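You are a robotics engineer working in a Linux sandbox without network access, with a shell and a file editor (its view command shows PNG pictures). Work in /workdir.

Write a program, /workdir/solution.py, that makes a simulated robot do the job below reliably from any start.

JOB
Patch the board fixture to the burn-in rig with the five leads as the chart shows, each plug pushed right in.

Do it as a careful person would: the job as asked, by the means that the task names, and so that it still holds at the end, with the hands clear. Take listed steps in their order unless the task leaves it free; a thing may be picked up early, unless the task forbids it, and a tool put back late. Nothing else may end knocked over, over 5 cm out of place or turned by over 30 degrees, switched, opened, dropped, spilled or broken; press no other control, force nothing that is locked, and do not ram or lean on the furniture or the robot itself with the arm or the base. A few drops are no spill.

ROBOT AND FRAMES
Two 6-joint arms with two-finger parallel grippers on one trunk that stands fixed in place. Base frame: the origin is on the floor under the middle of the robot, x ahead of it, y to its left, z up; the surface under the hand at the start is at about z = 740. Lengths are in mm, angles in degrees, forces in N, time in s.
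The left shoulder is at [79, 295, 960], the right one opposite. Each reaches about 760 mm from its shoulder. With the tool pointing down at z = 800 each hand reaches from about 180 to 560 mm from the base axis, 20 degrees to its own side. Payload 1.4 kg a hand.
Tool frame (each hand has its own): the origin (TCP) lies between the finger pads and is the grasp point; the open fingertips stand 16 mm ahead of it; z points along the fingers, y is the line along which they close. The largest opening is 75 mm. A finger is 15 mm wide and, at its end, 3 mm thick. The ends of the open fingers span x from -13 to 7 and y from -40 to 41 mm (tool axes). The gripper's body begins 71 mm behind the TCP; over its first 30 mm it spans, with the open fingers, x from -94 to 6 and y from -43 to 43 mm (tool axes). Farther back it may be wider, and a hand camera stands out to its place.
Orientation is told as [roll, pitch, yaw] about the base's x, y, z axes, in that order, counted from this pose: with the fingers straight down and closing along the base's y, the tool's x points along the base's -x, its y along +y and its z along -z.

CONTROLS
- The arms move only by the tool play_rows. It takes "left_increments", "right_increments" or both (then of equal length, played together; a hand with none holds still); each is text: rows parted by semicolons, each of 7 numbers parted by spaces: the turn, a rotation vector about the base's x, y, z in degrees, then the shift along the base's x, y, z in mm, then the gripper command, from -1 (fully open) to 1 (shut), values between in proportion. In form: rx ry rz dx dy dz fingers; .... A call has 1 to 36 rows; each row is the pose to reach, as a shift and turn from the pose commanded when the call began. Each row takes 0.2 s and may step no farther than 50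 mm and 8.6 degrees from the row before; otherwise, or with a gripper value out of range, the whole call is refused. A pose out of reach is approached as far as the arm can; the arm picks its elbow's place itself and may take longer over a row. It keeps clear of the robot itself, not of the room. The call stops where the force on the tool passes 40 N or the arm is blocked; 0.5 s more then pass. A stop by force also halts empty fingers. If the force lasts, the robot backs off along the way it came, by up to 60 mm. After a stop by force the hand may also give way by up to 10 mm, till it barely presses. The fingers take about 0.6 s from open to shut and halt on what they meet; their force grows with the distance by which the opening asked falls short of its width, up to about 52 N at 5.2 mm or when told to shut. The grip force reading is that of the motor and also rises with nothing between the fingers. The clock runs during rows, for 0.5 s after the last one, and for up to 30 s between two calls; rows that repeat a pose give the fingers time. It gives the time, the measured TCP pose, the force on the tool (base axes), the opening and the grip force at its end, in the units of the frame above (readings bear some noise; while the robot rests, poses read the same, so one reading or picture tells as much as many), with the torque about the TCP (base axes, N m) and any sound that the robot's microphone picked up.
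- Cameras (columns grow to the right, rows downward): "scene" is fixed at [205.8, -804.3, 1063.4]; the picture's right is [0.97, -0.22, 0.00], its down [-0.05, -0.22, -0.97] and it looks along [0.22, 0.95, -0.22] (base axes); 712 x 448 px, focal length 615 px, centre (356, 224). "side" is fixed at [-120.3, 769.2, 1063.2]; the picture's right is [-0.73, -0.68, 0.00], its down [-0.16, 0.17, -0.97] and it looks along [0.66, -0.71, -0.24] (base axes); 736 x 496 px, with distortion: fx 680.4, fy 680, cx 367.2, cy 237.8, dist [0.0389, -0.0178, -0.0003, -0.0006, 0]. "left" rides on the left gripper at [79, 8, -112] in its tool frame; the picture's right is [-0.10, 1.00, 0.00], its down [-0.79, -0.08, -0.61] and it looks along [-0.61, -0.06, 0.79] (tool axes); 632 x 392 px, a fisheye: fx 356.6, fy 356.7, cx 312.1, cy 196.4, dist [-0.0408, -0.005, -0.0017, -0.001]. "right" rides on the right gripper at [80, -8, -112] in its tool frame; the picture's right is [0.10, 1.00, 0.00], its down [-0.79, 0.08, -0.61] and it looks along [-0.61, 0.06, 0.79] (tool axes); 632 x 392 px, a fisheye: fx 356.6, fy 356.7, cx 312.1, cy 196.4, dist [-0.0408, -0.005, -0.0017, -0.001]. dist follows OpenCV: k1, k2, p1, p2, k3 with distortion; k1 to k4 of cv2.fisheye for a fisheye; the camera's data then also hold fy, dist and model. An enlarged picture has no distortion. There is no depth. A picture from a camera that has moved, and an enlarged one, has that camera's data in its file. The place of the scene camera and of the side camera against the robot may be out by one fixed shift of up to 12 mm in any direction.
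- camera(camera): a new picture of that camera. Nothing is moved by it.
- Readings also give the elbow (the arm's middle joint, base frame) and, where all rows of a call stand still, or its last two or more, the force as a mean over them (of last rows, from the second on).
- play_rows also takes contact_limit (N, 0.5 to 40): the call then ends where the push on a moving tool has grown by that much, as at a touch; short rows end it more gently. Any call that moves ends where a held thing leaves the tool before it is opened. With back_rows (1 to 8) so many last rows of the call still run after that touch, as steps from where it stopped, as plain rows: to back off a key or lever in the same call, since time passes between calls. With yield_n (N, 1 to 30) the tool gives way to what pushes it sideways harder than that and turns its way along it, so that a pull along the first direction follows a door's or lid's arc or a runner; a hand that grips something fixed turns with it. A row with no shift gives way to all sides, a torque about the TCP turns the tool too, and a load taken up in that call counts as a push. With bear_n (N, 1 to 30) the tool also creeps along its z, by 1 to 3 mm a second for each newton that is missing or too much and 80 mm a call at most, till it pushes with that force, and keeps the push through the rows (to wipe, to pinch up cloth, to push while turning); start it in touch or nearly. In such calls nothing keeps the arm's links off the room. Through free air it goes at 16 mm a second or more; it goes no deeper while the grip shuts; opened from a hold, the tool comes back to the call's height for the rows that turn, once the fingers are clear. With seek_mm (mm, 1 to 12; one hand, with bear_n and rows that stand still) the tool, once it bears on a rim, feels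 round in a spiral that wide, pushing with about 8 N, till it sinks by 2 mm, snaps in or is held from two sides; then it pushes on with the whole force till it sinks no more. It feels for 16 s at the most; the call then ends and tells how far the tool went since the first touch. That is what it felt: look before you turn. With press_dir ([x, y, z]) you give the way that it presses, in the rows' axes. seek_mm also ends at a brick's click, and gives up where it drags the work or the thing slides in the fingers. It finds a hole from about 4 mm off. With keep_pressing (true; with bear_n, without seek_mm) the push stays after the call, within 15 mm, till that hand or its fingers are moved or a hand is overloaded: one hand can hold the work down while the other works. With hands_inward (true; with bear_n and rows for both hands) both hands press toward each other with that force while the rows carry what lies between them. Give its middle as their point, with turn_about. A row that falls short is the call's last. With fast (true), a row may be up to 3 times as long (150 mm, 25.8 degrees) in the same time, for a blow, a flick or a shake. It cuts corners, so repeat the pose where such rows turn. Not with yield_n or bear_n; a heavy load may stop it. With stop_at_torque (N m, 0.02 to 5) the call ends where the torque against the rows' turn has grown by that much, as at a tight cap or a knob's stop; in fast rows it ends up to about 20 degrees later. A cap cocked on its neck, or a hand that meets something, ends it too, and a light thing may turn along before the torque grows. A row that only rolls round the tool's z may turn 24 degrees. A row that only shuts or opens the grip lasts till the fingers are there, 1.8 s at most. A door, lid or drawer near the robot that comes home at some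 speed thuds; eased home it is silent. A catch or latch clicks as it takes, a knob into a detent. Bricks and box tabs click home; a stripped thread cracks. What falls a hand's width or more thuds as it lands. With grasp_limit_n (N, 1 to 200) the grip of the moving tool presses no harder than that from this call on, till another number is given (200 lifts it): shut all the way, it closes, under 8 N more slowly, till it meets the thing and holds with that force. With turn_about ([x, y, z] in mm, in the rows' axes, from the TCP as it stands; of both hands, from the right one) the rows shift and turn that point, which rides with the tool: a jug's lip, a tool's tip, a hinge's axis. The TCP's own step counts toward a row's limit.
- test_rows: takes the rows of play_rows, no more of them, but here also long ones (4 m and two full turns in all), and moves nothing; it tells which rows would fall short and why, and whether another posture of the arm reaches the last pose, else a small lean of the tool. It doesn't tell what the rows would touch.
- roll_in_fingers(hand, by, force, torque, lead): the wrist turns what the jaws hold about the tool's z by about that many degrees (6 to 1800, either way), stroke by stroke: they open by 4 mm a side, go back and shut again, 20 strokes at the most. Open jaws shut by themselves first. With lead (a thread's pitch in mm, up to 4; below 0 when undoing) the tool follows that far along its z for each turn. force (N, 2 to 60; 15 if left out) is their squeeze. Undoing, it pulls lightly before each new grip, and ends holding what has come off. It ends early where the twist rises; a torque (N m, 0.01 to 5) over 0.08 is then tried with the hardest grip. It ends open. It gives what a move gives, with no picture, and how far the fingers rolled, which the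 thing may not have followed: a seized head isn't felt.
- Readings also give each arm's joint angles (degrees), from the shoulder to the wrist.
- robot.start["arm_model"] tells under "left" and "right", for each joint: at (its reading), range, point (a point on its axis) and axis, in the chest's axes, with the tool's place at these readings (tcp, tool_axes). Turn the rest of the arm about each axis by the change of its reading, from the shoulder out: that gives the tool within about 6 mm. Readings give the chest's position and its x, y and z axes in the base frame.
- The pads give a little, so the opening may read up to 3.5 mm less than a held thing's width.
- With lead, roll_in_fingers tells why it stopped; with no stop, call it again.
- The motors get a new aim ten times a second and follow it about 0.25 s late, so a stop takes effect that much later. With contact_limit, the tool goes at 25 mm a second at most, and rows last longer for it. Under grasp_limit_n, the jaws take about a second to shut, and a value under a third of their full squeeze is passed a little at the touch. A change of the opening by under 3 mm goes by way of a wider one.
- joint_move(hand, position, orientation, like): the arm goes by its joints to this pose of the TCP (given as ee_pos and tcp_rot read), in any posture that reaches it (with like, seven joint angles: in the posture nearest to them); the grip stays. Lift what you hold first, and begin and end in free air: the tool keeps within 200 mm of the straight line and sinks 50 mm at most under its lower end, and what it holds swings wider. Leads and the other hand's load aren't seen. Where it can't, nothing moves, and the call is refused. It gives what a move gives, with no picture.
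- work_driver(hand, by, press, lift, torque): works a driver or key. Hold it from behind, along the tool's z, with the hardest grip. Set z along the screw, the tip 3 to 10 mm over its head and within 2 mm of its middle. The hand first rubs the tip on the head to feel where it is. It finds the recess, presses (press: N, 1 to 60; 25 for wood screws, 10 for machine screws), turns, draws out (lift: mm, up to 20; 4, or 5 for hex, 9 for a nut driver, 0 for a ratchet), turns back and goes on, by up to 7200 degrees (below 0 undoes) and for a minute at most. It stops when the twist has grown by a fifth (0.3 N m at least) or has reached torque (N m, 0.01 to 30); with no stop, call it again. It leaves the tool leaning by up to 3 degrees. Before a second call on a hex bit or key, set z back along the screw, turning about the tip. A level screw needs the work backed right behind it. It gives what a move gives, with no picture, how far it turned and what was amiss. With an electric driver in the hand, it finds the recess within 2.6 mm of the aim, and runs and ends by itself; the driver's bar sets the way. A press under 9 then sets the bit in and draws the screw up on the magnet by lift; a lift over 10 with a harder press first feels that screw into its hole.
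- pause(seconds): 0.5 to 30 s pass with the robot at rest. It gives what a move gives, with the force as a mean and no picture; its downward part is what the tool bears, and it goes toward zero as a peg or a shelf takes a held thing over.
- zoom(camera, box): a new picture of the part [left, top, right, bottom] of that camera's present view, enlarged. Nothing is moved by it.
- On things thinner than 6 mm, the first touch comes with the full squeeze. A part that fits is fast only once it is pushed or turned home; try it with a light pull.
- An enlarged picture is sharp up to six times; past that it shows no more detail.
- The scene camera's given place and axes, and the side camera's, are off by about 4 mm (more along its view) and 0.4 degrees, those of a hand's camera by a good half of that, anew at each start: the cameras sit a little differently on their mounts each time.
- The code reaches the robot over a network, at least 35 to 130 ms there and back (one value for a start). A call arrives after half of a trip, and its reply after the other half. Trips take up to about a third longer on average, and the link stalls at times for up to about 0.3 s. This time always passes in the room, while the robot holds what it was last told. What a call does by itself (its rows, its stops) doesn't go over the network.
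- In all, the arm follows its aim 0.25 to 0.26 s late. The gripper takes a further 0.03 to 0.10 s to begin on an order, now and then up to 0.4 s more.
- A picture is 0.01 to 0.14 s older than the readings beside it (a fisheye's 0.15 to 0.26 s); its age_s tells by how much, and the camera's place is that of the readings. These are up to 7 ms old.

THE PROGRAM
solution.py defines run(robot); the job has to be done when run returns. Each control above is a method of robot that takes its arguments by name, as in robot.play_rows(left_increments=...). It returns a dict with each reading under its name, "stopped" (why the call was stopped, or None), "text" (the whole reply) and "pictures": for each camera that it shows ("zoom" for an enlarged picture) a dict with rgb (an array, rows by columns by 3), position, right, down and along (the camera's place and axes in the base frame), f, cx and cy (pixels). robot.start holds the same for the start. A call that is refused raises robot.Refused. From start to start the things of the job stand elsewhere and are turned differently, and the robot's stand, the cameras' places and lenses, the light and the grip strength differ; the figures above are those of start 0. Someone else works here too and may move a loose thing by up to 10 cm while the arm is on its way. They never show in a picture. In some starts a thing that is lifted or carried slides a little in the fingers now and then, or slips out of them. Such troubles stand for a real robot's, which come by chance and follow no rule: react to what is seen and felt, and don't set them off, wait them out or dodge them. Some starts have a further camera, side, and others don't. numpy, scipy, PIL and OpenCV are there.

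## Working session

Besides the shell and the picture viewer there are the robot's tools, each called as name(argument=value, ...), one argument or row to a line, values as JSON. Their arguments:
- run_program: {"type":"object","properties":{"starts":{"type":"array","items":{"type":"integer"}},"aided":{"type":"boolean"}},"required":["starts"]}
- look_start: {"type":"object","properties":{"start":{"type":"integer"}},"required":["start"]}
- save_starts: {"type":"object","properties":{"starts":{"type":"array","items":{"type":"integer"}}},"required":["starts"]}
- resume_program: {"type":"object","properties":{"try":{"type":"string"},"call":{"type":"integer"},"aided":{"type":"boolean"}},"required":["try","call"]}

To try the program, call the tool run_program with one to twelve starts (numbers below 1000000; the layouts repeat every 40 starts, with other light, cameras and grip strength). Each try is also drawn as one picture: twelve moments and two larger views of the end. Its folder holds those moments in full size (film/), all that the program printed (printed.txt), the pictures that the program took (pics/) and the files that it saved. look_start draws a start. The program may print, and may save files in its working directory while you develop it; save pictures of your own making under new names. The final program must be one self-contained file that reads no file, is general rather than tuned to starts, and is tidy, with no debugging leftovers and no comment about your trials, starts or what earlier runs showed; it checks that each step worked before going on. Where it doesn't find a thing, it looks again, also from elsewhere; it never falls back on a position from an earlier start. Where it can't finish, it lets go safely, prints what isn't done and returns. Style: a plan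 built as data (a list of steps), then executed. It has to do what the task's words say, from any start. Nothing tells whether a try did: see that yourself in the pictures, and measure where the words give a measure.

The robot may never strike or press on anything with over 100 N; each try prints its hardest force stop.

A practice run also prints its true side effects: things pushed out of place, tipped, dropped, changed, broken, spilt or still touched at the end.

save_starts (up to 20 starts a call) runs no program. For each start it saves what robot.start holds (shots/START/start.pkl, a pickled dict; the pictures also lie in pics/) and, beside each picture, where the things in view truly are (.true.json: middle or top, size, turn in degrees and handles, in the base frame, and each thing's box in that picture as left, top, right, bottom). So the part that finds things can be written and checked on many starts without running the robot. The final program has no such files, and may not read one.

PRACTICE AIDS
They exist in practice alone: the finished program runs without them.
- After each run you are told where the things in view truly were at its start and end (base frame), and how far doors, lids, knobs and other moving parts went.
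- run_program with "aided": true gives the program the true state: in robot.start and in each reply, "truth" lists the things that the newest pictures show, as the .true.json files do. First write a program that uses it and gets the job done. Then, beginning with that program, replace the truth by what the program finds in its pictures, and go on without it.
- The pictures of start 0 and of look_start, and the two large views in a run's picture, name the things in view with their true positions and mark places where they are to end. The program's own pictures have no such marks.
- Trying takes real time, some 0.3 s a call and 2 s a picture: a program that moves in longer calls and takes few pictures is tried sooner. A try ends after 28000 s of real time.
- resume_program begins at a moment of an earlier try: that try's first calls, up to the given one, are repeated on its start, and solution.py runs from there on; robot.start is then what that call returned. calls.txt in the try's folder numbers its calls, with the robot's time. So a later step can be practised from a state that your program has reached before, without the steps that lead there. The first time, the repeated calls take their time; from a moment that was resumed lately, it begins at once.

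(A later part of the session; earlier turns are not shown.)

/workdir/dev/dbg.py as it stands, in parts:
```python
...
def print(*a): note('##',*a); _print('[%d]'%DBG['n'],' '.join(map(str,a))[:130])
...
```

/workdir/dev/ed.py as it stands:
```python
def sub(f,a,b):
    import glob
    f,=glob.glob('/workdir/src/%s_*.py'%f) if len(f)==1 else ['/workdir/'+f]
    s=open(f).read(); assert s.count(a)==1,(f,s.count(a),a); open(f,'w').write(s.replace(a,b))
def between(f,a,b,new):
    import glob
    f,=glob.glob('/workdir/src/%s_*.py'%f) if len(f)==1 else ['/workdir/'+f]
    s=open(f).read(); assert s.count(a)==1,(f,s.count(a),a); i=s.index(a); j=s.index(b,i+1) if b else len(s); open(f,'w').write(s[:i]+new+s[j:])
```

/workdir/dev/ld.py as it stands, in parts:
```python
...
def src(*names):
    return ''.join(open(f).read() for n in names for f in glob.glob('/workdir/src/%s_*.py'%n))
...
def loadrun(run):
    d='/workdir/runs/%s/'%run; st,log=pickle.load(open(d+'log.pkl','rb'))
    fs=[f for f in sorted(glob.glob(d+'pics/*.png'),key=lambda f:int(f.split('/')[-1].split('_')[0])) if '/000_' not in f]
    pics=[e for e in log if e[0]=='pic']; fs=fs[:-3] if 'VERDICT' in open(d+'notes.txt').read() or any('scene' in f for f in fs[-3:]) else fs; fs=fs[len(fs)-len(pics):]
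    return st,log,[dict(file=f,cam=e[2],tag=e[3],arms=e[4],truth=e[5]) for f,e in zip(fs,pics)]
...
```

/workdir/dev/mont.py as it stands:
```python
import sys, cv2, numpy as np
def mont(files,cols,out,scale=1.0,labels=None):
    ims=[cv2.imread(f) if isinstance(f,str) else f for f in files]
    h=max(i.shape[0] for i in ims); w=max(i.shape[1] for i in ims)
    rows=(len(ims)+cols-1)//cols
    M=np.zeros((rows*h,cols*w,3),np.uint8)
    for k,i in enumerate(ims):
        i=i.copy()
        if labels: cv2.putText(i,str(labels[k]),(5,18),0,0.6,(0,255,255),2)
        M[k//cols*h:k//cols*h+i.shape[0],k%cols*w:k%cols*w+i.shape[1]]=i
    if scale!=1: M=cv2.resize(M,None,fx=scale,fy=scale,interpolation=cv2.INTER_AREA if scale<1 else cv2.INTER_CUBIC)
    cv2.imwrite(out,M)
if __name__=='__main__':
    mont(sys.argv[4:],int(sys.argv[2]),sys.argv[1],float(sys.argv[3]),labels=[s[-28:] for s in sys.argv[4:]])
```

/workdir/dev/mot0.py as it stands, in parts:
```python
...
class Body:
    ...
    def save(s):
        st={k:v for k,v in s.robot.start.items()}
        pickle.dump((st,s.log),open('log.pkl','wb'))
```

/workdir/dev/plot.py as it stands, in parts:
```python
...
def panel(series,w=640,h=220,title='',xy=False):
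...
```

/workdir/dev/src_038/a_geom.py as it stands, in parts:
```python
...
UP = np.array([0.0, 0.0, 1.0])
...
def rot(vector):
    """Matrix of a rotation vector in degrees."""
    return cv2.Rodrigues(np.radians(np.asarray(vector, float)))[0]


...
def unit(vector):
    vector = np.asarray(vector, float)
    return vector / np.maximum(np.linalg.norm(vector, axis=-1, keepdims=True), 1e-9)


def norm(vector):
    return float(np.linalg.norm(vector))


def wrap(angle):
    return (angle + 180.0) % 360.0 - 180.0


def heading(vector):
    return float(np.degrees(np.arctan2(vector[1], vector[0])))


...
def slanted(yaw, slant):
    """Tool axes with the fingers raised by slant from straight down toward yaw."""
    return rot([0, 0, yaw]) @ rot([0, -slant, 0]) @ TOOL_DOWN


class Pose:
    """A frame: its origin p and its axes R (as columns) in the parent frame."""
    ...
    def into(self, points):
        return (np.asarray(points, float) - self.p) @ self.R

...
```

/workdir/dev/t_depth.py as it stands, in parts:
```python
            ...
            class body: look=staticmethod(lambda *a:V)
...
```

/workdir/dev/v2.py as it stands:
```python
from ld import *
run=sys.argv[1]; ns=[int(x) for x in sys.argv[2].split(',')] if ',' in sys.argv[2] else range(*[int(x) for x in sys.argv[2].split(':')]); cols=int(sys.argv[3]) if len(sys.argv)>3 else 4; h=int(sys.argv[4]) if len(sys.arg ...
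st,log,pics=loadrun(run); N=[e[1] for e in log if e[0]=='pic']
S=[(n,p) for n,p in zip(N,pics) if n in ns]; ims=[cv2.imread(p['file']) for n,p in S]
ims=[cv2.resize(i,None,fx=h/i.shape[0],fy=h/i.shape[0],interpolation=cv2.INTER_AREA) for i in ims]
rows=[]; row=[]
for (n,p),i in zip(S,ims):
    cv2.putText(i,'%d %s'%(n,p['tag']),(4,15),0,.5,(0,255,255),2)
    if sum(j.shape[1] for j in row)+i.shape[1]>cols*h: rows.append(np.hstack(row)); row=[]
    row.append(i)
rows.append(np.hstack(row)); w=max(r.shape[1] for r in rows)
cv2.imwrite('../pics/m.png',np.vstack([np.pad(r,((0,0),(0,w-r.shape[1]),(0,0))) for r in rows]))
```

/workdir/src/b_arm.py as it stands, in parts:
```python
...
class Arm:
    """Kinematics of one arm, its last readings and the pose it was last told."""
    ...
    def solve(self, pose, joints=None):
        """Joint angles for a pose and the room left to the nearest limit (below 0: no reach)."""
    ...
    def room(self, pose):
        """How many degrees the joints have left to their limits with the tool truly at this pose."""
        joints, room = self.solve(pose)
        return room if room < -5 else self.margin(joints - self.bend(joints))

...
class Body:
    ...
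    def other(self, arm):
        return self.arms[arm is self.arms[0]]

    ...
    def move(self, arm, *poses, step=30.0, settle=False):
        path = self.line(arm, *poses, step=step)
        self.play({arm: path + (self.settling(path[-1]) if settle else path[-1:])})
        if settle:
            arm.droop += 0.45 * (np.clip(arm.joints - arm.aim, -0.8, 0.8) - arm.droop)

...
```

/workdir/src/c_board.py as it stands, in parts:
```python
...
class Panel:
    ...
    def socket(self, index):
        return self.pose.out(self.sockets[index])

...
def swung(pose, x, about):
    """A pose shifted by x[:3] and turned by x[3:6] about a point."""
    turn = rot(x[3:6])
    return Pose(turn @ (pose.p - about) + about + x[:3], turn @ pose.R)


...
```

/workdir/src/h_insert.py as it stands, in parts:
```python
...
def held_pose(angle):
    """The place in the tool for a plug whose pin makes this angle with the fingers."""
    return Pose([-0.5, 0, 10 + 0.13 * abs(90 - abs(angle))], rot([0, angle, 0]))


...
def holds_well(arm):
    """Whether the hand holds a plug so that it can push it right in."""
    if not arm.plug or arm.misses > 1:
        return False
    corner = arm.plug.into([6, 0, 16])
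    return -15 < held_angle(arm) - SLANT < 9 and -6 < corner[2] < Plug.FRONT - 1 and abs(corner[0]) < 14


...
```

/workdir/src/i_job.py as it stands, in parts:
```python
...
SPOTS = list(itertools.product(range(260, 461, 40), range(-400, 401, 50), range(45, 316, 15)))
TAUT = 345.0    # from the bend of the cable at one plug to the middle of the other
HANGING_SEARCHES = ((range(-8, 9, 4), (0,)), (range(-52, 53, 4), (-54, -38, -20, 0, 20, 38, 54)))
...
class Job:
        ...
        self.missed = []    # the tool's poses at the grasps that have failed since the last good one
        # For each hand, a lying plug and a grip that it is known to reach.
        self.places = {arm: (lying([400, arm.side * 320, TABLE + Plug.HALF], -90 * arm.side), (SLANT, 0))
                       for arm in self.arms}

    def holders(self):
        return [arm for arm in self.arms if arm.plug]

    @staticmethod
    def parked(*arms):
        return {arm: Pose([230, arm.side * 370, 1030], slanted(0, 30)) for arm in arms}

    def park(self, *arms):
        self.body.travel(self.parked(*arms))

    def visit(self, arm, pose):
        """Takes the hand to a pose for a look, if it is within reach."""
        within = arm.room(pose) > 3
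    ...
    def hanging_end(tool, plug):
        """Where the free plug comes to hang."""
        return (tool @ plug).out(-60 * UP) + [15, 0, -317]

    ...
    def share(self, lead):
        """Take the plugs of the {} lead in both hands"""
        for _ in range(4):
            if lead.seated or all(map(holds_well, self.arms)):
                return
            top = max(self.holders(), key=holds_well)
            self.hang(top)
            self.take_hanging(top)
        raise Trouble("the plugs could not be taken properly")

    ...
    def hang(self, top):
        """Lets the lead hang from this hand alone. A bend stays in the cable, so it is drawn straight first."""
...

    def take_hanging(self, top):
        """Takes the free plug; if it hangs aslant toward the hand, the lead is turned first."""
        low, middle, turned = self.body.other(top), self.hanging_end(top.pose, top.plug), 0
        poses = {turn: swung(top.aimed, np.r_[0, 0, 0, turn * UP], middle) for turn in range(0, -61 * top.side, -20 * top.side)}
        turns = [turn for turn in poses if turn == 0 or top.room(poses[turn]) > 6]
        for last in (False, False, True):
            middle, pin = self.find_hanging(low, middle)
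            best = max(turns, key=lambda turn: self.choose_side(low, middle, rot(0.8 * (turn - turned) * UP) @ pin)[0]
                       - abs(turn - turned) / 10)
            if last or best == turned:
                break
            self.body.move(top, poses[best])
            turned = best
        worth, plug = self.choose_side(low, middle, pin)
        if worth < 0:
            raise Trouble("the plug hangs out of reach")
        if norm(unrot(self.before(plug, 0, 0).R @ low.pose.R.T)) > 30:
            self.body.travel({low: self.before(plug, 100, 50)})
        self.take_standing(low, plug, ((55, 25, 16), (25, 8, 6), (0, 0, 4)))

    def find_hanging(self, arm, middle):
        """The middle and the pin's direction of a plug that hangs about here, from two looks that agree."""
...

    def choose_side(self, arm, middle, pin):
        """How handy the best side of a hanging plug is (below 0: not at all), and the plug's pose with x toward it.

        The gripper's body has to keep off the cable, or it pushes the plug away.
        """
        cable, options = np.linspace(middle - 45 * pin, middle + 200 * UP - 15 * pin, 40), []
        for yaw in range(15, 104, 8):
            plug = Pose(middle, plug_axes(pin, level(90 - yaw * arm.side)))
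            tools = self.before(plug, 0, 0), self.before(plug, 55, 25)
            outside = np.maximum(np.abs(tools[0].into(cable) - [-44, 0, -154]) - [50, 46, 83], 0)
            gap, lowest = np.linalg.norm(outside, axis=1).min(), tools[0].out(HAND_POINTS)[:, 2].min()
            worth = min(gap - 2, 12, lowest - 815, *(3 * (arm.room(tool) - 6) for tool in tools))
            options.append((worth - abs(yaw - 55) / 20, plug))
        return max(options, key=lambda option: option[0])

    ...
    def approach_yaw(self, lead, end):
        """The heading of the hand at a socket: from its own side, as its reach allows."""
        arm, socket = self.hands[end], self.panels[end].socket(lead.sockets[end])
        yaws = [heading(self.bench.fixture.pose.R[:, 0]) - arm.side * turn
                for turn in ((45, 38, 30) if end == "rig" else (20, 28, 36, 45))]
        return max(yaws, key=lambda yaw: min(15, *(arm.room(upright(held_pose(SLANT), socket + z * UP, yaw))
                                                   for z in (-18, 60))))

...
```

```bash
cd /workdir/dev; python v2.py 039_start15 639,641,643,645,649,653 3 400; cp ../pics/m.png ../pics/m15.png; grep -n "CONNECT_RIG blue" -A22 ../runs/039_start8/notes.txt | cut -c1-150 | grep tip; ls ../runs/039_start15/film | head -20
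```

```text
106- 227   tip [-1.3 -5.1 15.7] tr0.68 ps0.73 [-0.7  0.1 14.7] a54 s0 r0 F [ 1.1 -0.2  0.2] T:blu [ -8.9 -16.7  30.1] t2
107- 229   tip [-1.6 -3.7  1.5] tr0.65 ps0.75 [-0.7  0.1 14.6] a54 s0 r0 F [-1.6 -0.9  1.1] T:blu [ -7.9 -14.7  16.1] t2
108- 231   tip [ 4.4 -2.9 -0.6] tr0.66 ps0.80 [-0.7  0.1 14.6] a54 s0 r0 F [-3.1 -1.1  2.7] T:blu [ -2.9 -18.7  14.1] t3
109- 233   tip [ 2.8 -0.4 -2.2] tr0.67 ps0.91 [-0.9  0.1 14.8] a54 s0 r0 F [ 3.8 -0.5 -1.7] T:blu [ -3.9 -14.7  12.1] t1
110- 235   tip [  2.6  -3.3 -12.3] tr0.31 ps0.83 [-0.6  0.1 14.6] a54 s0 r0 F [-1.9 -0.7  6.3] T:blu [ -2.9 -14.7   5.1] t2
111- 237   tip [  2.4  -0.4 -11.2] tr0.60 ps0.80 [-0.7  0.2 14.6] a54 s0 r0 F [-2.8 -0.3  9.9] T:blu [ -2.9 -14.7   3.1] t2
112- 239   tip [  2.2  -0.2 -11.4] tr0.58 ps0.77 [-1.   0.  14.9] a54 s-0 r0 F [-4.  -1.3 13.2] T:blu [ -3.9 -14.7   3.1] t1
114- 241   tip [  6.4  -1.  -12.1] tr0.59 ps0.73 [-1.4 -0.  15.4] a54 s-0 r0 F [-2.6 -0.4  5.4] T:blu [ -2.9 -15.7   2.1] t2
116- 243   tip [  3.   -0.1 -11.6] tr0.70 ps0.80 [-1.6  0.  15.5] a54 s-0 r0 F [-3.9  1.   4.4] T:blu [ -2.9 -15.7   2.1] t3
118- 245   tip [  2.4   0.  -11.8] tr0.69 ps0.80 [-1.1  0.  15.2] a54 s0 r-1 F [-0.9  0.4  4. ] T:blu [ -2.9 -14.7   2.1] t2
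128- 255   tip [ 2.6 -2.3 20.9] tr0.79 ps0.87 [-0.8  0.1 14.7] a54 s-0 r-1 F [-1.  -0.4  0.1] T:blu [ -4.9 -16.7  35.1] t1
129- 257   tip [-1.6 -1.5  2. ] tr0.69 ps0.82 [-0.7  0.1 14.7] a54 s0 r-1 F [-0.6 -0.5  1.3] T:blu [ -6.9 -12.7  17.1] t2
130- 259   tip [ 2.8 -0.4 -3.1] tr0.65 ps0.85 [-0.8  0.1 14.8] a54 s0 r-2 F [-2.2 -0.9  1.9] T:blu [ -2.9 -15.7  11.1] t2
131- 261   tip [ 1.5  0.1 -8.8] tr0.65 ps0.83 [-0.7  0.1 14.6] a54 s0 r-2 F [0.6 0.3 7.4] T:blu [ -3.9 -14.7   5.1] t1
132- 263   tip [  1.4   0.  -10. ] tr0.70 ps0.73 [-0.6  0.1 14.5] a54 s-0 r-2 F [-2.5 -1.4  9.6] T:blu [ -2.9 -14.7   4.1] t2
133- 265   tip [  1.2   0.2 -11.1] tr0.67 ps0.80 [-0.5  0.2 14.4] a54 s0 r-2 F [-1.1  0.1 11.7] T:blu [ -2.9 -14.7   3.1] t2
135- 267   tip [  1.9   0.2 -11.5] tr0.72 ps0.80 [-0.5  0.2 14.5] a54 s0 r-2 F [-3.2  0.2  4.4] T:blu [ -2.9 -14.7   3.1] t2
137- 269   tip [  1.3   0.3 -11.7] tr0.70 ps0.80 [-0.5  0.2 14.5] a54 s0 r-2 F [-1.7  0.3  4.5] T:blu [ -2.9 -14.7   2.1] t2
139- 271   tip [  1.8   0.3 -11.7] tr0.66 ps0.73 [-1.1  0.1 14.9] a54 s0 r-2 F [-1.4  1.   4.8] T:blu [ -2.9 -14.7   2.1] t3
157- 300   tip [ 1.9 -2.2 18.5] tr0.73 ps0.76 [ 1.5  0.1 12.5] a55 s-0 r-1 F [-0.2 -0.6 -0.8] T:blu [ -4.9 -16.7  33.1] t1
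158- 302   tip [-1.8  0.6  2.3] tr0.69 ps0.82 [ 1.8  0.1 12.1] a55 s-0 r-2 F [-0.8  0.2  1.9] T:blu [ -4.9 -11.7  17.1] t0
159- 304   tip [ 1.7 -0.3 -3.9] tr0.69 ps0.67 [ 1.8  0.1 12. ] a55 s0 r-2 F [-3.3 -0.2  1.4] T:blu [ -3.9 -14.7  11.1] t1
160- 306   tip [ 0.2 -0.1 -9.6] tr0.60 ps0.73 [ 2.4  0.2 11.7] a55 s0 r-1 F [-2.4  0.1  7. ] T:blu [ -3.9 -14.7   5.1] t1
161- 308   tip [  0.9  -0.1 -10.7] tr0.63 ps0.80 [ 1.9  0.2 11.7] a55 s0 r-1 F [-0.3 -0.3  7. ] T:blu [ -3.9 -14.7   4.1] t1
162- 310   tip [  0.3   0.1 -11.7] tr0.65 ps0.70 [ 1.7  0.1 12. ] a55 s0 r-1 F [-2.1 -1.  11.8] T:blu [ -3.9 -14.7   2.1] t1
164- 312   tip [  1.2   0.2 -12.4] tr0.68 ps0.77 [ 1.7  0.1 12.1] a55 s0 r-1 F [-2.7  0.1  2.6] T:blu [ -3.9 -14.7   2.1] t1
167- 315   tip [  0.5   0.1 -12. ] tr0.69 ps0.70 [ 1.6  0.1 12.2] a55 s0 r-2 F [-2.1 -0.1  2.4] T:blu [ -3.9 -14.7   2.1] t1
170- 318   tip [  0.9  -0.  -12.1] tr0.69 ps0.63 [ 1.4  0.1 12.3] a55 s-0 r-2 F [2.4 0.1 3.3] T:blu [ -2.9 -14.7   2.1] t3
172- 326   tip [ 1.7  2.1 17.4] tr0.67 ps0.93 [ 0.6  0.2 15.8] a55 s0 r0 F [-1.   0.8  0.8] T:whi [-6.3 28.   1.2] t0
173- 328   tip [-3.1 -2.5 -0.8] tr0.68 ps0.73 [ 2.3  0.  14.4] a55 s0 r-0 F [-0.7 -0.2  2.9] T:blu [ -6.3 -15.   15.2] t0
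174- 330   tip [-0.3 -0.1 -7.6] tr0.82 ps0.60 [ 1.2  0.  14.8] a55 s-0 r-0 F [-5.5 -0.3  3.3] T:blu [ -5.3 -12.    7.2] t2
00_0s.png
01_62s.png
02_104s.png
03_192s.png
04_275s.png
05_433s.png
06_603s.png
07_881s.png
08_1039s.png
09_1291s.png
10_1507s.png
11_1696s.png
```

View /workdir/pics/m15.png

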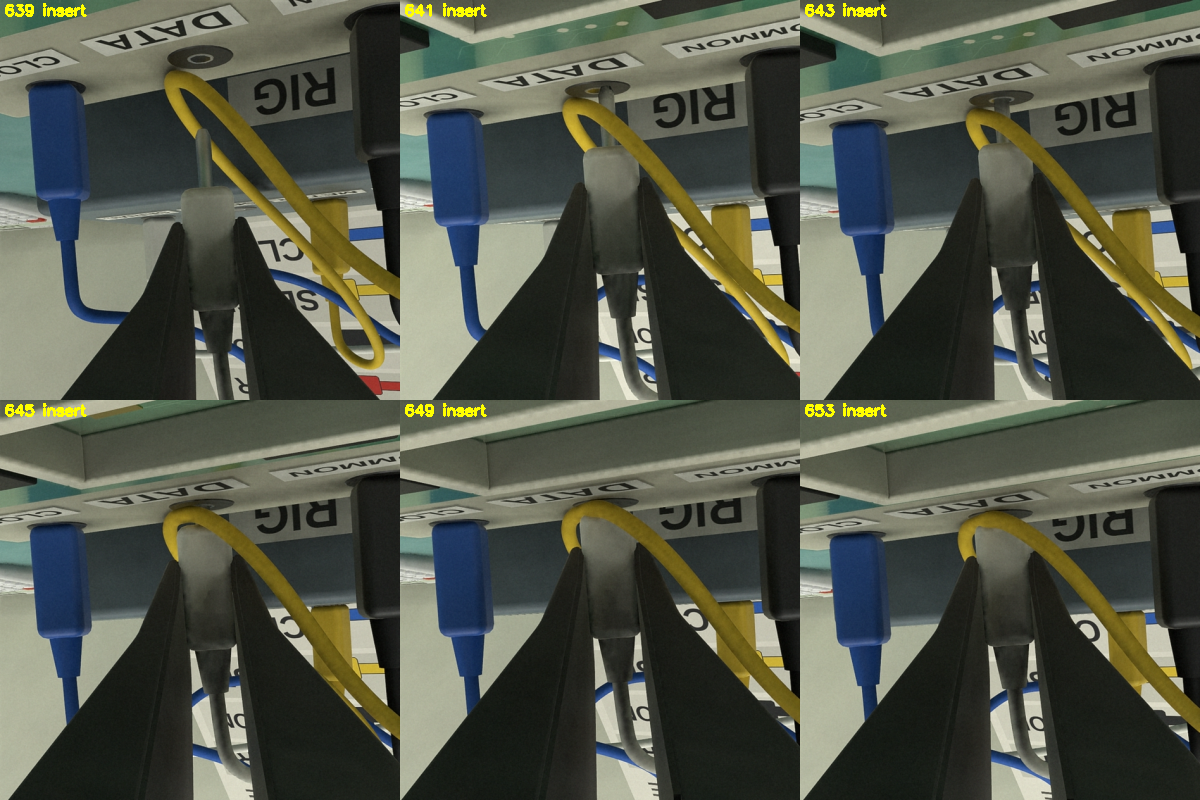

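```bash
cd /workdir/dev; python t_twist.py 03 2>&1 | awk '{print $16, $18, $19, $2, $4, $5, $7, $8, $10, $12, $13}' | head -3; python t_twist.py 03 > /tmp/tw.txt 2>&1; wc -l /tmp/tw.txt; sort -k14,14 -k16,17 -k2,2n /tmp/tw.txt | cut -c1-110
```

```text
   (most call last):     
   "/workdir/dev/t_twist.py", 9, in     
   st,log,pics=loadrun(run); for e log if P=panels_of(st,G)  
8 /tmp/tw.txt
                                                  ~~~~^^^^^^^^^^^^^^^^^^
                                        ~~~~~~~^^^^^
    d='/workdir/runs/%s/'%run; st,log=pickle.load(open(d+'log.pkl','rb'))
    run=run.split('/')[-1]; st,log,pics=loadrun(run); N=[e[1] for e in log if e[0]=='pic']; P=panels_of(st,G)
  File "/workdir/dev/ld.py", line 8, in loadrun
  File "/workdir/dev/t_twist.py", line 9, in <module>
FileNotFoundError: [Errno 2] No such file or directory: '/workdir/runs/031_start6/log.pkl'
Traceback (most recent call last):
```

```bash
cd /workdir/dev; python t_twist.py 033 036 038 039 > /tmp/tw.txt 2>&1; wc -l /tmp/tw.txt; awk '{print $14,"top",$16,$17,"tw",$2,"lean",$4,$5,"later",$7,$8,"c0",$10,$13}' /tmp/tw.txt | sort -k1,1 -k3,4 -k6,6n
```

```text
8 /tmp/tw.txt
 top   tw  lean   later   c0  
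 top   tw  lean   later   c0  
 top   tw "/workdir/dev/ld.py", lean 8, in later   c0  
 top   tw "/workdir/dev/t_twist.py", lean 9, in later   c0  
 top   tw (most lean call last): later   c0  
 top   tw [Errno lean No such later or directory: c0  
 top   tw st,log,pics=loadrun(run); lean for e later log if c0 P=panels_of(st,G) 
 top   tw st,log=pickle.load(open(d+'log.pkl','rb')) lean   later   c0  
```

```bash
cd /workdir/dev; ls ../runs/*/log.pkl | cut -d/ -f3 | tr '\n' ' '; python t_twist.py 036 038 039 > /tmp/tw.txt 2>&1; wc -l /tmp/tw.txt; awk '{print $14,"top",$16,$17,"tw",$2,"lean",$4,$5,"later",$7,$8,"c0",$10,$13}' /tmp/tw.txt | sort -k1,1 -k3,4 -k6,6n
```

```text
007_start1 007_start11 007_start6 009_start12 009_start2 011_start40 011_start80 012_start1 013_start0 014_start0 015_start0 016_start0 018_start0 019_start0 020_start0 021_start19 022_start19 023_start19 024_start12 024_start26 024_start3 024_start9 025_start1 025_start10 025_start14 025_start23 025_start28 025_start6 027_start19 029_start1 029_start14 029_start19 029_start3 030_start1 030_start10 030_start14 030_start26 030_start3 030_start6 032_start14 033_start14 034_start14 035_start14 036_start0 036_start10 036_start14 036_start26 036_start3 036_start6 037_start3 039_start15 039_start40 039_start50 039_start54 039_start66 039_start8 040_start8 041_start8 042_start15 043_start8 8 /tmp/tw.txt
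 top   tw  lean   later   c0  
 top   tw  lean   later   c0  
 top   tw "/workdir/dev/ld.py", lean 8, in later   c0  
 top   tw "/workdir/dev/t_twist.py", lean 9, in later   c0  
 top   tw (most lean call last): later   c0  
 top   tw [Errno lean No such later or directory: c0  
 top   tw st,log,pics=loadrun(run); lean for e later log if c0 P=panels_of(st,G) 
 top   tw st,log=pickle.load(open(d+'log.pkl','rb')) lean   later   c0  
```

```bash
cd /workdir/dev; python t_twist.py 025 029 030 036 039 > /tmp/tw.txt 2>&1; wc -l /tmp/tw.txt; awk '{print $14,$16,$17,"tw",$2,"lean",$4,$5,"|",$7,$8,"c0",$10,$13}' /tmp/tw.txt | sort -k1,1 -k2,3 -k5,5n
```

```text
8 /tmp/tw.txt
   tw  lean   |   c0  
   tw  lean   |   c0  
   tw "/workdir/dev/ld.py", lean 10, in |   c0  
   tw "/workdir/dev/t_twist.py", lean 9, in |   c0  
   tw (most lean call last): |   c0  
   tw [Errno lean No such | or directory: c0  
   tw st,log,pics=loadrun(run); lean for e | log if c0 P=panels_of(st,G) 
any('scene' f for tw for lean in log | e[0]=='pic']; fs=fs[:-3] c0 'VERDICT' or
```

```bash
cd /workdir/dev; python t_twist.py 036 039 > /tmp/tw.txt 2>&1; wc -l /tmp/tw.txt; awk '{print $14,$16,$17,"tw",$2,"lean",$4,$5,"|",$7,$8,"c0",$10,$13}' /tmp/tw.txt | sort -k1,1 -k2,3 -k5,5n
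```

```text
48 /tmp/tw.txt
black left F tw -114 lean 16 z884 | 19 z882 c0 124 039_start15
black left R tw -63 lean -48 z867 | -53 z854 c0 125 039_start50
black left R tw -62 lean -26 z881 | -26 z881 c0 124 036_start26
black left R tw -61 lean -51 z864 | -51 z864 c0 127 036_start3
black left R tw -59 lean -31 z880 | -31 z880 c0 126 039_start40
black left R tw -59 lean -39 z879 | -39 z879 c0 126 039_start54
black left R tw -59 lean -53 z849 | -53 z849 c0 125 039_start66
black left R tw -57 lean -52 z851 | -52 z851 c0 125 039_start8
black right F tw -170 lean -31 z881 | -31 z881 c0 -124 036_start0
black right F tw -169 lean 31 z825 | 31 z825 c0 -125 036_start10
black right F tw -166 lean -30 z881 | -30 z881 c0 -126 036_start14
black right R tw 136 lean 49 z825 | 49 z825 c0 -125 036_start6
blue left F tw -75 lean -45 z826 | -46 z820 c0 125 036_start6
blue left F tw -75 lean -6 z885 | -25 z841 c0 125 039_start15
blue left R tw -29 lean -54 z850 | -54 z850 c0 127 036_start26
blue left R tw -27 lean -56 z844 | -56 z844 c0 126 039_start66
blue left R tw -23 lean -22 z884 | -39 z847 c0 123 039_start50
blue left R tw -23 lean -54 z855 | -53 z855 c0 126 036_start0
blue left R tw -22 lean -12 z886 | -15 z886 c0 125 036_start14
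blue left R tw -22 lean -4 z887 | -1 z881 c0 125 039_start54
blue left R tw -21 lean -55 z843 | -55 z843 c0 127 039_start40
blue right F tw -132 lean -51 z851 | -52 z843 c0 -125 039_start8
blue right F tw -128 lean 24 z818 | 23 z813 c0 -127 036_start10
blue right F tw -103 lean 18 z887 | 15 z882 c0 -156 036_start3
red right R tw 127 lean 47 z829 | 47 z829 c0 -125 036_start6
red right R tw 128 lean 34 z877 | 34 z877 c0 -126 039_start15
white left R tw -164 lean 0 z807 | 0 z807 c0 124 036_start3
white left R tw 158 lean -55 z839 | -55 z840 c0 161 036_start0
white left R tw 168 lean -50 z839 | -50 z839 c0 154 036_start14
white right F tw 83 lean -2 z886 | 34 z831 c0 -126 039_start40
white right F tw 86 lean 2 z810 | 0 z810 c0 -124 036_start26
white right F tw 86 lean 42 z829 | 43 z826 c0 -126 039_start8
white right F tw 87 lean -2 z886 | 47 z847 c0 -125 039_start50
white right F tw 88 lean 15 z829 | 22 z826 c0 -124 039_start66
white right F tw 88 lean 2 z887 | -17 z881 c0 -126 036_start10
white right F tw 89 lean 1 z886 | 30 z875 c0 -127 039_start54
yellow left F tw 135 lean -30 z820 | -30 z820 c0 124 039_start15
yellow left R tw -173 lean -21 z879 | -21 z879 c0 124 039_start8
yellow left R tw -173 lean -33 z870 | -46 z841 c0 125 036_start0
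yellow left R tw -172 lean -25 z876 | -25 z876 c0 127 036_start26
yellow left R tw -171 lean -34 z824 | -35 z823 c0 124 039_start40
yellow left R tw -171 lean -35 z859 | -39 z853 c0 126 039_start54
yellow left R tw -170 lean -35 z856 | -44 z838 c0 125 039_start50
yellow left R tw -170 lean -39 z825 | -39 z825 c0 124 036_start14
yellow left R tw -169 lean -26 z875 | -40 z844 c0 124 036_start10
yellow left R tw -168 lean -40 z834 | -39 z833 c0 124 039_start66
yellow right F tw 75 lean -35 z853 | -34 z847 c0 -124 036_start3
yellow right R tw 27 lean 20 z888 | 20 z888 c0 -127 036_start6
```

```bash
cd /workdir/dev; cat ld.py; cat > t_fam.py <<'E'
from ld import *
G={}; exec(src(*'abcdefgh'),G); globals().update({k:v for k,v in G.items() if k[0]!='_'})
st,log,pics=loadrun('039_start8'); arm=Arm(st,'left'); low=Arm(st,'right')
def carry(a,b):
    c=np.cross(a,b); return rot(unit(c)*np.degrees(np.arctan2(norm(c),a@b)))
H=held_pose(55)
HP=np.array([[x, y, -71] for x in (6, -44, -94) for y in (-43, 0, 43)]+ [[x, y, -190] for x in (0, -88) for y in (-40, 40)]+ [[x, y, z] for x in (65, 92) for y in (-20, 20) for z in (-100, -125)])
def c0(R,lam=55):
    y=carry(-(R@H.R)[:,2],-UP)@R[:,1]; by=slanted(lam,55)[:,1]
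    return -wrap(heading(by)-heading(y))
axes=slanted(-115,-20); axes=rot(-65*axes@H.R[:,2])@axes; cur=Pose([350,110,1200],axes)
line=(cur@H).out(-60*UP); print('now',c0(axes),c0(axes,30),arm.room(cur),line,arm.solve(cur)[0],arm.limits.T)
res=[]
for yaw in range(-180,180,10):
  for slant in range(-110,-15,10):
    for roll in range(-180,180,10):
        a=slanted(yaw,slant); a=rot(roll*a@H.R[:,2])@a
        if a[0,2]<-0.3: continue
        p=Pose(line-(Pose(R=a)@H).out(-60*UP),a)
        j,r=arm.solve(p)
        if r>8:
            # clearance of the cable: exit then down
            e=-(a@H.R)[:,2]; pts=np.vstack([(p@H).out(np.outer([-30,-45,-60],UP)),line+e*[10,10,0]-np.outer(np.arange(15,200,10),UP)])
            out=np.maximum(np.abs(p.into(pts)-[-44,0,-154])-[50,46,83],0); gap=np.linalg.norm(out,axis=1).min()
            res.append((c0(a),r,yaw,slant,roll,gap,p.out(HP)[:,2].min(),*j))
res=np.array(res); np.save('/tmp/fam.npy',res)
np.set_printoptions(precision=0,suppress=True,linewidth=200)
for c in range(-180,180,15):
  for lo,hi in ((-25,0),(-55,-25),(-120,-55)):
    S=res[(res[:,0]>=c)&(res[:,0]<c+15)&(res[:,5]>25)&(res[:,3]>lo)&(res[:,3]<=hi)]
    if len(S): print(c,len(S),S[S[:,1].argmax()])
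E
time python t_fam.py
```

```text
import sys,glob,json,pickle,cv2,numpy as np
np.set_printoptions(precision=2,suppress=True,linewidth=200)
def src(*names):
    return ''.join(open(f).read() for n in names for f in glob.glob('/workdir/src/%s_*.py'%n))
def loadd(f):
    d=json.load(open(f.replace('.png','.json'))); d['rgb']=cv2.imread(f)[...,::-1].copy(); return d
def loadrun(run):
    d='/workdir/runs/%s/'%run; st,log=pickle.load(open(d+'log.pkl','rb'))
    fs=[f for f in sorted(glob.glob(d+'pics/*.png'),key=lambda f:int(f.split('/')[-1].split('_')[0])) if '/000_' not in f]
    pics=[e for e in log if e[0]=='pic']; fs=fs[:-3] if 'VERDICT' in open(d+'notes.txt').read() or any('scene' in f for f in fs[-3:]) else fs; fs=fs[len(fs)-len(pics):]
    return st,log,[dict(file=f,cam=e[2],tag=e[3],arms=e[4],truth=e[5]) for f,e in zip(fs,pics)]
def draw(view,pix,ok=None,im=None):
    im=view.rgb[...,::-1].copy() if im is None else im
    for i,p in enumerate(pix):
        if np.abs(p).max()<5000: cv2.circle(im,tuple(int(v) for v in (p-.5)*16),12,(0,255,0) if ok is None or ok[i] else (0,0,255),-1,cv2.LINE_AA,4)
    return im
from mont import mont
def view_of(p,G):
    v=G['View'](loadd(p['file'])); A=p['arms'][p['cam']]; v.pose=G['Pose'](*A['cam']); m=G['Pose'](*A['mount'])
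    class X: width=A['width']
    for part in G['Arm'].gripper(X): cv2.fillConvexPoly(v.clear,cv2.convexHull(v.pixels(m.into(part)).astype(np.int32)),0)
    return v
def panels_of(st,G):
    P=G['Panel'](5,40.,1),G['Panel'](7,36.,-1)
    for p,e in zip(P,st['extra']): p.pose=G['Pose'](*e)
    return P
def loadjob(run,n,G):
    import types
    m=sys.modules['ckmod']=types.ModuleType('ckmod'); m.__dict__.update(G)
    ck=pickle.load(open('/workdir/runs/%s/ck.pkl'%run,'rb')); return pickle.loads(ck[max(k for k in ck if k<=n)])
def picn(log,pics,n):
    return pics[[e[1] for e in log if e[0]=='pic'].index(n)]
now 125.0 150.0 21.21221721823069 [ 338.21   58.54 1208.49] [ 59.1    1.04  75.56  67.12 143.21 -43.96] [[-148.  -88.   20.  -88.    2. -118.]
 [ 173.  118.  175.   88.  178.  118.]]
-180 3 [-175.   39.  120.  -20.  120.   31. 1097.   57.  -17.  136.  -49.  132.   46.]
-180 2 [-175.   27.  130.  -30.  110.   33. 1119.   62.   -8.  131.  -61.  151.   49.]
-165 3 [-165.   30.  130.  -20.  120.   31. 1097.   60.  -11.  133.  -58.  145.   39.]
-45 1 [ -35.   19.  140.  -20. -120.   31. 1097.   20.   -5.  131.  -69.   27.  -29.]
-30 3 [ -25.   32.  150.  -20. -120.   31. 1097.   22.  -12.  134.  -56.   38.  -40.]
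-30 2 [ -15.   13.  140.  -30. -100.   41. 1145.   18.   -6.  122.  -47.   15.  -60.]
-15 5 [  -5.   41.  160.  -20. -110.   39. 1121.   24.  -19.  131.  -32.   43.  -59.]
-15 11 [  -5.   40.  160.  -30. -110.   33. 1119.   23.  -16.  135.  -48.   43.  -59.]
0 4 [   5.   42.  170.  -20. -110.   39. 1121.   28.  -23.  133.  -28.   57.  -62.]
0 9 [   5.   38.  170.  -30. -110.   33. 1119.   28.  -21.  137.  -42.   56.  -65.]
0 3 [   5.   20.  150.  -60.  -90.   32. 1118.   20.   -5.  129.  -68.   26.  -80.]
15 9 [  25.   46. -180.  -20. -100.   46. 1147.   31.  -26.  127.  -10.   68.  -72.]
15 20 [  15.   42.  170.  -30. -100.   41. 1145.   26.  -22.  130.  -25.   52.  -76.]
15 10 [  15.   27.  160.  -60.  -90.   32. 1118.   22.  -12.  133.  -55.   37.  -91.]
30 7 [  35.   46. -170.  -20. -100.   46. 1147.   38.  -28.  128.  -10.   84.  -72.]
30 20 [  35.   38. -170.  -30. -100.   41. 1145.   37.  -28.  133.  -21.   83.  -80.]
30 7 [  35.   21.   50.  -60.   40.   49. 1167.   20.    3.   78.   65.   23.   89.]
45 22 [  55.   46. -150.  -20. -100.   46. 1147.   50.  -26.  127.  -10.  117.  -72.]
45 51 [  55.   38.   50.  -30.   60.   51. 1185.   25.   -8.   88.   50.   46.   74.]
45 4 [  45.   16.   50.  -60.   50.   48. 1160.   20.   -7.   95.   37.   24.  102.]
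60 13 [  65.   47.   50.  -20.   70.   51. 1190.   27.  -12.   95.   41.   50.   66.]
60 28 [  65.   41.   50.  -30.   70.   51. 1180.   25.  -14.  100.   33.   43.   76.]
75 24 [  75.   47. -140.  -20.  -90.   48. 1163.   54.  -22.  117.    6.  128.  -71.]
75 45 [  75.   38.   50.  -30.   80.   48. 1175.   24.  -18.  111.   14.   40.   78.]
90 11 [  95.   46.   60.  -20.   90.   48. 1163.   28.  -23.  118.    6.   55.   72.]
90 25 [  95.   36. -130.  -30.  -80.   48. 1175.   59.  -17.  110.   15.  142.  -77.]
105 23 [ 105.   46.   60.  -20.  100.   46. 1147.   27.  -24.  126.  -11.   51.   72.]
105 55 [ 105.   39. -130.  -30.  -70.   51. 1180.   58.  -13.   99.   34.  139.  -74.]
120 9 [ 125.   46.   80.  -20.  100.   46. 1147.   39.  -28.  128.   -9.   83.   72.]
120 24 [ 125.   37.   80.  -30.  100.   41. 1145.   39.  -28.  133.  -20.   83.   81.]
120 4 [ 125.   19. -130.  -60.  -50.   48. 1160.   62.   -5.   93.   40.  158.  -99.]
135 10 [ 135.   46.   90.  -20.  100.   46. 1147.   45.  -28.  128.  -10.   99.   72.]
135 25 [ 145.   40.  100.  -30.  100.   41. 1145.   52.  -25.  132.  -22.  116.   78.]
135 14 [ 145.   21.  110.  -60.   90.   32. 1118.   57.  -17.  135.  -47.  133.   97.]
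150 4 [ 155.   45.  110.  -20.  100.   46. 1147.   56.  -22.  125.  -12.  130.   73.]
150 9 [ 155.   42.  110.  -30.  100.   41. 1145.   57.  -22.  130.  -25.  130.   76.]
150 7 [ 155.   28.  120.  -60.   90.   32. 1118.   61.  -11.  132.  -57.  146.   90.]
165 7 [ 165.   43.  110.  -20.  110.   39. 1121.   55.  -23.  132.  -28.  125.   61.]
165 17 [ 165.   39.  110.  -30.  110.   33. 1119.   55.  -20.  136.  -43.  126.   64.]
165 2 [ 165.   16.  130.  -60.   90.   32. 1118.   63.   -3.  129.  -72.  156.   77.]
real	0m27.481s
user	0m27.618s
sys	0m0.052s
```

```bash
cd /workdir/dev; sed -i '/^res=\[\]/,$d' t_fam.py; cat >> t_fam.py <<'E'
for slant in (-20,):
  print('slant',slant); print('     ',*['%4d'%y for y in range(-105,-236,-10)])
  for roll in range(-60,-121,-10):
    row=[]
    for yaw in range(-105,-236,-10):
        a=slanted(yaw,slant); a=rot(roll*a@H.R[:,2])@a
        p=Pose(line-(Pose(R=a)@H).out(-60*UP),a); row.append(arm.room(p))
    print('%5d'%roll,*['%4.0f'%r for r in row])
E
python t_fam.py; grep -h -A3 "HANG" ../runs/039_start{8,40,15}/notes.txt | grep standing | cut -c1-150 | head -40
```

```text
now 125.0 150.0 21.21221721823069 [ 338.21   58.54 1208.49] [ 59.1    1.04  75.56  67.12 143.21 -43.96] [[-148.  -88.   20.  -88.    2. -118.]
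 [ 173.  118.  175.   88.  178.  118.]]
slant -20
      -105 -115 -125 -135 -145 -155 -165 -175 -185 -195 -205 -215 -225 -235
  -60   -3   14   27   35   38   30   21   13    4   -6  -18  -33  -50   -8
  -70    8   28   40   49   41   34   27   21   13    4   -8  -24  -45  -56
  -80   17   24   35   47   44   39   34   29   24   17    7   -8  -34  -56
  -90    9   18   30   43   45   43   40   38   35   31   26   15  -10  -54
 -100    3   14   26   39   46   46   46   46   46   43   30   18    7  -66
 -110  -25   12   23   36   43   42   41   41   42   44   35   23   12  -24
 -120  -47  -11   15   30   39   37   36   36   37   38   36   26    9  -20
  66  standing 40 [365.2 -65.6 875.2] [ 7.7 -7.8 -9.9] tilt [ 1.8 -0.5] sh0.92 sc0.60 T:whi [-5.2 -0.4  3.8] t3
  69  standing 40 [366.4 -57.7 881.2] [ 8.9  0.1 -4. ] tilt [ 1.1 -2.6] sh0.90 sc0.65 T:whi [-6.4 -8.3 -2.2] t3
 139  standing 40 [358.1  67.  882.4] [10.8  3.8 -4.7] tilt [1.8 1.7] sh0.96 sc0.68 T:yel [ -1.1 -15.    3.6] t3
 142  standing 40 [361.   64.1 885.6] [13.7  0.9 -1.6] tilt [0.1 0.6] sh0.86 sc0.69 T:yel [ -4.  -12.1   0.4] t3
 210  standing 40 [348.1  68.  883.4] [ 0.1  3.3 -3.2] tilt [1.4 1.8] sh0.92 sc0.70 T:blu [ -0.1 -13.    2.6] t3
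 213  standing 40 [352.3  67.8 885.3] [ 4.2  3.1 -1.3] tilt [0.9 2.3] sh0.94 sc0.61 T:blu [ -4.3 -12.8   0.7] t3
 283  standing 40 [358.2 -62.2 890.8] [ 2.   0.9 -1.7] tilt [  8.1 -20.9] sh0.85 sc0.62 T:blu [ -6.2 -12.8   2.2] t18
 286  standing 40 [364.8 -76.  892.4] [  8.6 -12.9  -0.1] tilt [-22.8  27.7] sh0.71 sc0.60 T:blu [-12.8   1.    0.6] t18
 413  standing 40 [362.8  60.2 880. ] [ 3.5  3.9 -3.2] tilt [-3.9  0.4] sh0.87 sc0.72 T:bla [ -0.8 -14.2   3. ] t6
 416  standing 40 [364.4  56.3 882.5] [ 5.1  0.  -0.7] tilt [-3.8  4.6] sh0.96 sc0.57 T:bla [ -2.4 -10.3   0.5] t6
 487  standing 40 [357.8 -69.4 881.2] [ 3.6 -8.  -4.1] tilt [ 1.5 -0.9] sh0.96 sc0.70 T:red [-4.8 -0.6  3.8] t3
 490  standing 40 [360.  -62.5 886.9] [ 5.7 -1.   1.7] tilt [ 0.8 -3.1] sh0.94 sc0.62 T:red [-7.  -7.5 -1.9] t3
  96  standing 40 [357.2 -65.3 879.2] [ 1.3 -8.9 -6.7] tilt [ 1.6 -0.6] sh0.92 sc0.67 T:whi [-4.2  0.3  3.8] t3
  99  standing 40 [364.9 -62.  883.5] [ 8.9 -5.5 -2.4] tilt [ 0.4 -1.6] sh0.80 sc0.69 T:whi [-11.9  -3.   -0.5] t3
 253  standing 40 [362.8  59.7 884.9] [ 9.7  1.9 -0.5] tilt [1.2 0. ] sh0.96 sc0.74 T:yel [ -0.8 -14.7   4.1] t0
 256  standing 40 [367.4  58.7 887.7] [14.3  0.9  2.3] tilt [ 0.3 -1.1] sh0.90 sc0.71 T:yel [ -5.4 -13.7   1.3] t0
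 329  standing 40 [353.6  71.1 878.1] [ 1.  12.4 -7.3] tilt [1.9 0.4] sh0.95 sc0.71 T:blu [ -0.6 -22.1   6.9] t3
 332  standing 40 [357.6  60.2 884. ] [ 5.   1.5 -1.4] tilt [0.1 1.1] sh0.91 sc0.59 T:blu [ -4.6 -11.2   1. ] t3
 423  standing 40 [360.5  61.5 876. ] [  6.9   1.2 -11.3] tilt [2.7 0. ] sh0.95 sc0.73 T:bla [ -1.5 -14.5   4. ] t3
 426  standing 40 [370.1  66.  876.1] [ 16.6   5.7 -11.2] tilt [-0.4 -0.6] sh0.77 sc0.73 T:bla [-11.1 -19.    3.9] t3
 570  standing 40 [355.5 -68.3 887.1] [ 4.5 -9.7 -2.8] tilt [ 1.3 -0.6] sh0.96 sc0.68 T:red [-4.5  2.3  3.9] t3
 573  standing 40 [361.8 -61.3 892.3] [10.9 -2.7  2.3] tilt [ 0.2 -2.3] sh0.94 sc0.69 T:red [-10.8  -4.7  -1.3] t3
  79  standing 40 [367.6 -59.5 878.7] [13.  -2.8 -8.3] tilt [ 2.2 -1.3] sh0.96 sc0.71 T:red [-7.6  7.5  4.3] t3
  82  standing 40 [371.7 -58.1 882.5] [17.1 -1.3 -4.6] tilt [ 0.5 -1.2] sh0.96 sc0.79 T:red [-11.7   6.1   0.5] t3
 153  standing 40 [359.9  64.  881.6] [ 3.2  7.6 -3.6] tilt [1.3 0.5] sh0.95 sc0.70 T:bla [-9.9 -4.   3.4] t3
 156  standing 40 [369.1  65.2 884. ] [12.5  8.7 -1.2] tilt [-0.9  1.1] sh0.72 sc0.74 T:bla [-19.1  -5.2   1. ] t3
 225  standing 40 [356.2  59.4 883.3] [ 0.6  2.2 -0.9] tilt [1.6 1.2] sh0.94 sc0.68 T:blu [-10.2  -0.4   1.7] t3
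 228  standing 40 [360.3  58.9 886.3] [4.8 1.7 2.1] tilt [0.9 2.7] sh0.87 sc0.67 T:blu [-14.3   0.1  -1.3] t3
 348  standing 40 [359.5 -59.9 871.4] [-6.1 -3.5 -4.7] tilt [ 2.6 -1.1] sh0.96 sc0.71 T:yel [-6.5  9.9  5.6] t2
 351  standing 40 [369.2 -63.8 873.8] [ 3.6 -7.4 -2.3] tilt [0.4 1.4] sh0.77 sc0.71 T:yel [-16.2  13.8   3.2] t2
 367  standing 40 [335.6  55.4 883.2] [-18.1  -2.9  -1.5] tilt [9.8 1.8] sh0.65 sc0.65 T:yel [-9.6 -1.4  2.8] t15
 370  standing 40 [345.6  60.1 885.7] [-8.1  1.9  1. ] tilt [-2.8  2. ] sh0.57 sc0.68 T:yel [-18.6  -7.1   1.3] t15
 472  standing 40 [361.4 -62.6 882.1] [ 4.5 -2.3 -2.3] tilt [ 1.1 -0.5] sh0.90 sc0.64 T:whi [-7.4  7.6  3.9] t3
 475  standing 40 [367.9 -64.2 884.4] [11.  -3.9 -0. ] tilt [-0.1 -2.2] sh0.84 sc0.57 T:whi [-13.9   9.2   1.6] t3
 571  standing 40 [345.6 -71.7 840.8] [  2.3 -12.5 -11. ] tilt [15.2 -0.7] sh0.65 sc0.66 T:whi [-5.6 18.7  9.2] t17
 574  standing 40 [355.7 -64.5 847.6] [12.4 -5.4 -4.2] tilt [ 12.  -12.6] sh0.72 sc0.59 T:whi [-15.7  11.5   2.4] t17
 578  standing 40 [347.2 -71.5 841.9] [ -1.3 -14.6  -5.7] tilt [14.8 -2.2] sh0.75 sc0.62 T:whi [-7.2 18.5  8.1] t17
 603  standing 40 [359.9 -74.3 880.7] [  5.3 -15.5  -8.4] tilt [16.8 -1.1] sh0.72 sc0.67 T:whi [-6.9 18.3  8.3] t18
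 606  standing 40 [369.  -66.6 886. ] [14.4 -7.9 -3.2] tilt [ 14.4 -11.8] sh0.78 sc0.57 T:whi [-16.   10.6   3. ] t18
```

```bash
cd /workdir/dev; cp -r ../src src_043; cat ed.py; cat > /tmp/e.py <<'E'
import sys; sys.path.insert(0,'/workdir/dev')
from ed import *
sub('i','''            self.hang(top)
            self.take_hanging(top)
''','''            self.hang(top)
            self.take_hanging(top, self.untwisting(lead, top) if holds_well(top) else TAKING_YAW)
''')
sub('i','''    @staticmethod
    def facing(point, yaw):''','''    def untwisting(self, lead, top):
        """By how much the hanging lead and the taking hand have to be turned, in all, so that the lead will have
        no twist when it is plugged in. A twisted lead curls down onto the free sockets."""
        rig, fixture = (panel.socket(lead.sockets[end]) for end, panel in self.panels.items())
        return 180 - top.side * (2 * heading(rig - fixture) - sum(self.approach_yaw(lead, end) for end in self.panels))

    @staticmethod
    def facing(point, yaw):''')
between('i','    def take_hanging(self, top):','        if worth < 0:','''    def take_hanging(self, top, wanted):
        """Turns the lead and takes the free plug; if that hangs aslant toward the hand, the lead is turned anew."""
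        low, middle, plug = self.body.other(top), self.hanging_end(top.pose, top.plug), top.aimed @ top.plug
        poses = {turn: swung(swung(top.aimed, np.r_[0, 0, 0, -0.3 * turn * top.side * plug.R[:, 2]], plug.p),
                             np.r_[0, 0, 0, -0.7 * turn * top.side * UP], middle) for turn in range(0, 141, 20)}
        turns = list(itertools.takewhile(lambda turn: turn == 0 or top.room(poses[turn]) > 6, poses))
        turned, best = 0, min(turns, key=lambda turn: abs(turn + TAKING_YAW - wanted))
        for last in (False, False, True):
            way = [poses[turn] for turn in sorted(turns, reverse=best < turned) if (turn - turned) * (turn - best) <= 0]
            self.body.move(top, *way)
            turned, (middle, pin) = best, self.find_hanging(low, middle)
            sides = {turn: self.choose_side(low, middle, rot(0.8 * (turned - turn) * top.side * UP) @ pin, wanted - turn)
                     for turn in turns}
            best = max(turns, key=lambda turn: sides[turn][0] - abs(turn - turned) / 10)
            if last or best == turned:
                break
        worth, plug = sides[turned]
''')
sub('i','def choose_side(self, arm, middle, pin):','def choose_side(self, arm, middle, pin, wanted):')
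sub('i','options.append((worth - abs(yaw - 55) / 20, plug))','options.append((worth - abs(yaw - np.clip(wanted, TAKING_YAW - 10, TAKING_YAW + 20)) / 20, plug))')
sub('i','''TAUT = 345.0 ''','''TAKING_YAW = 55.0   # the handiest heading for taking a hanging plug
TAUT = 345.0 ''')
E
python /tmp/e.py; sed -n '/def take_hanging/,/def find_hanging/p' ../src/i_job.py; grep -n "CONNECT_RIG" ../runs/039_start8/notes.txt
```

```text
def sub(f,a,b):
    import glob
    f,=glob.glob('/workdir/src/%s_*.py'%f) if len(f)==1 else ['/workdir/'+f]
    s=open(f).read(); assert s.count(a)==1,(f,s.count(a),a); open(f,'w').write(s.replace(a,b))
def between(f,a,b,new):
    import glob
    f,=glob.glob('/workdir/src/%s_*.py'%f) if len(f)==1 else ['/workdir/'+f]
    s=open(f).read(); assert s.count(a)==1,(f,s.count(a),a); i=s.index(a); j=s.index(b,i+1) if b else len(s); open(f,'w').write(s[:i]+new+s[j:])
    def take_hanging(self, top, wanted):
        """Turns the lead and takes the free plug; if that hangs aslant toward the hand, the lead is turned anew."""
        low, middle, plug = self.body.other(top), self.hanging_end(top.pose, top.plug), top.aimed @ top.plug
        poses = {turn: swung(swung(top.aimed, np.r_[0, 0, 0, -0.3 * turn * top.side * plug.R[:, 2]], plug.p),
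                             np.r_[0, 0, 0, -0.7 * turn * top.side * UP], middle) for turn in range(0, 141, 20)}
        turns = list(itertools.takewhile(lambda turn: turn == 0 or top.room(poses[turn]) > 6, poses))
        turned, best = 0, min(turns, key=lambda turn: abs(turn + TAKING_YAW - wanted))
        for last in (False, False, True):
            way = [poses[turn] for turn in sorted(turns, reverse=best < turned) if (turn - turned) * (turn - best) <= 0]
            self.body.move(top, *way)
            turned, (middle, pin) = best, self.find_hanging(low, middle)
            sides = {turn: self.choose_side(low, middle, rot(0.8 * (turned - turn) * top.side * UP) @ pin, wanted - turn)
                     for turn in turns}
            best = max(turns, key=lambda turn: sides[turn][0] - abs(turn - turned) / 10)
            if last or best == turned:
                break
        worth, plug = sides[turned]
        if worth < 0:
            raise Trouble("the plug hangs out of reach")
        if norm(unrot(self.before(plug, 0, 0).R @ low.pose.R.T)) > 30:
            self.body.travel({low: self.before(plug, 100, 50)})
        self.take_standing(low, plug, ((55, 25, 16), (25, 8, 6), (0, 0, 4)))

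    def find_hanging(self, arm, middle):
27:  77 CONNECT_RIG white
65: 150 CONNECT_RIG yellow
101: 221 CONNECT_RIG blue
123: 249 CONNECT_RIG blue
152: 294 CONNECT_RIG blue
226: 424 CONNECT_RIG black
263: 498 CONNECT_RIG red
```

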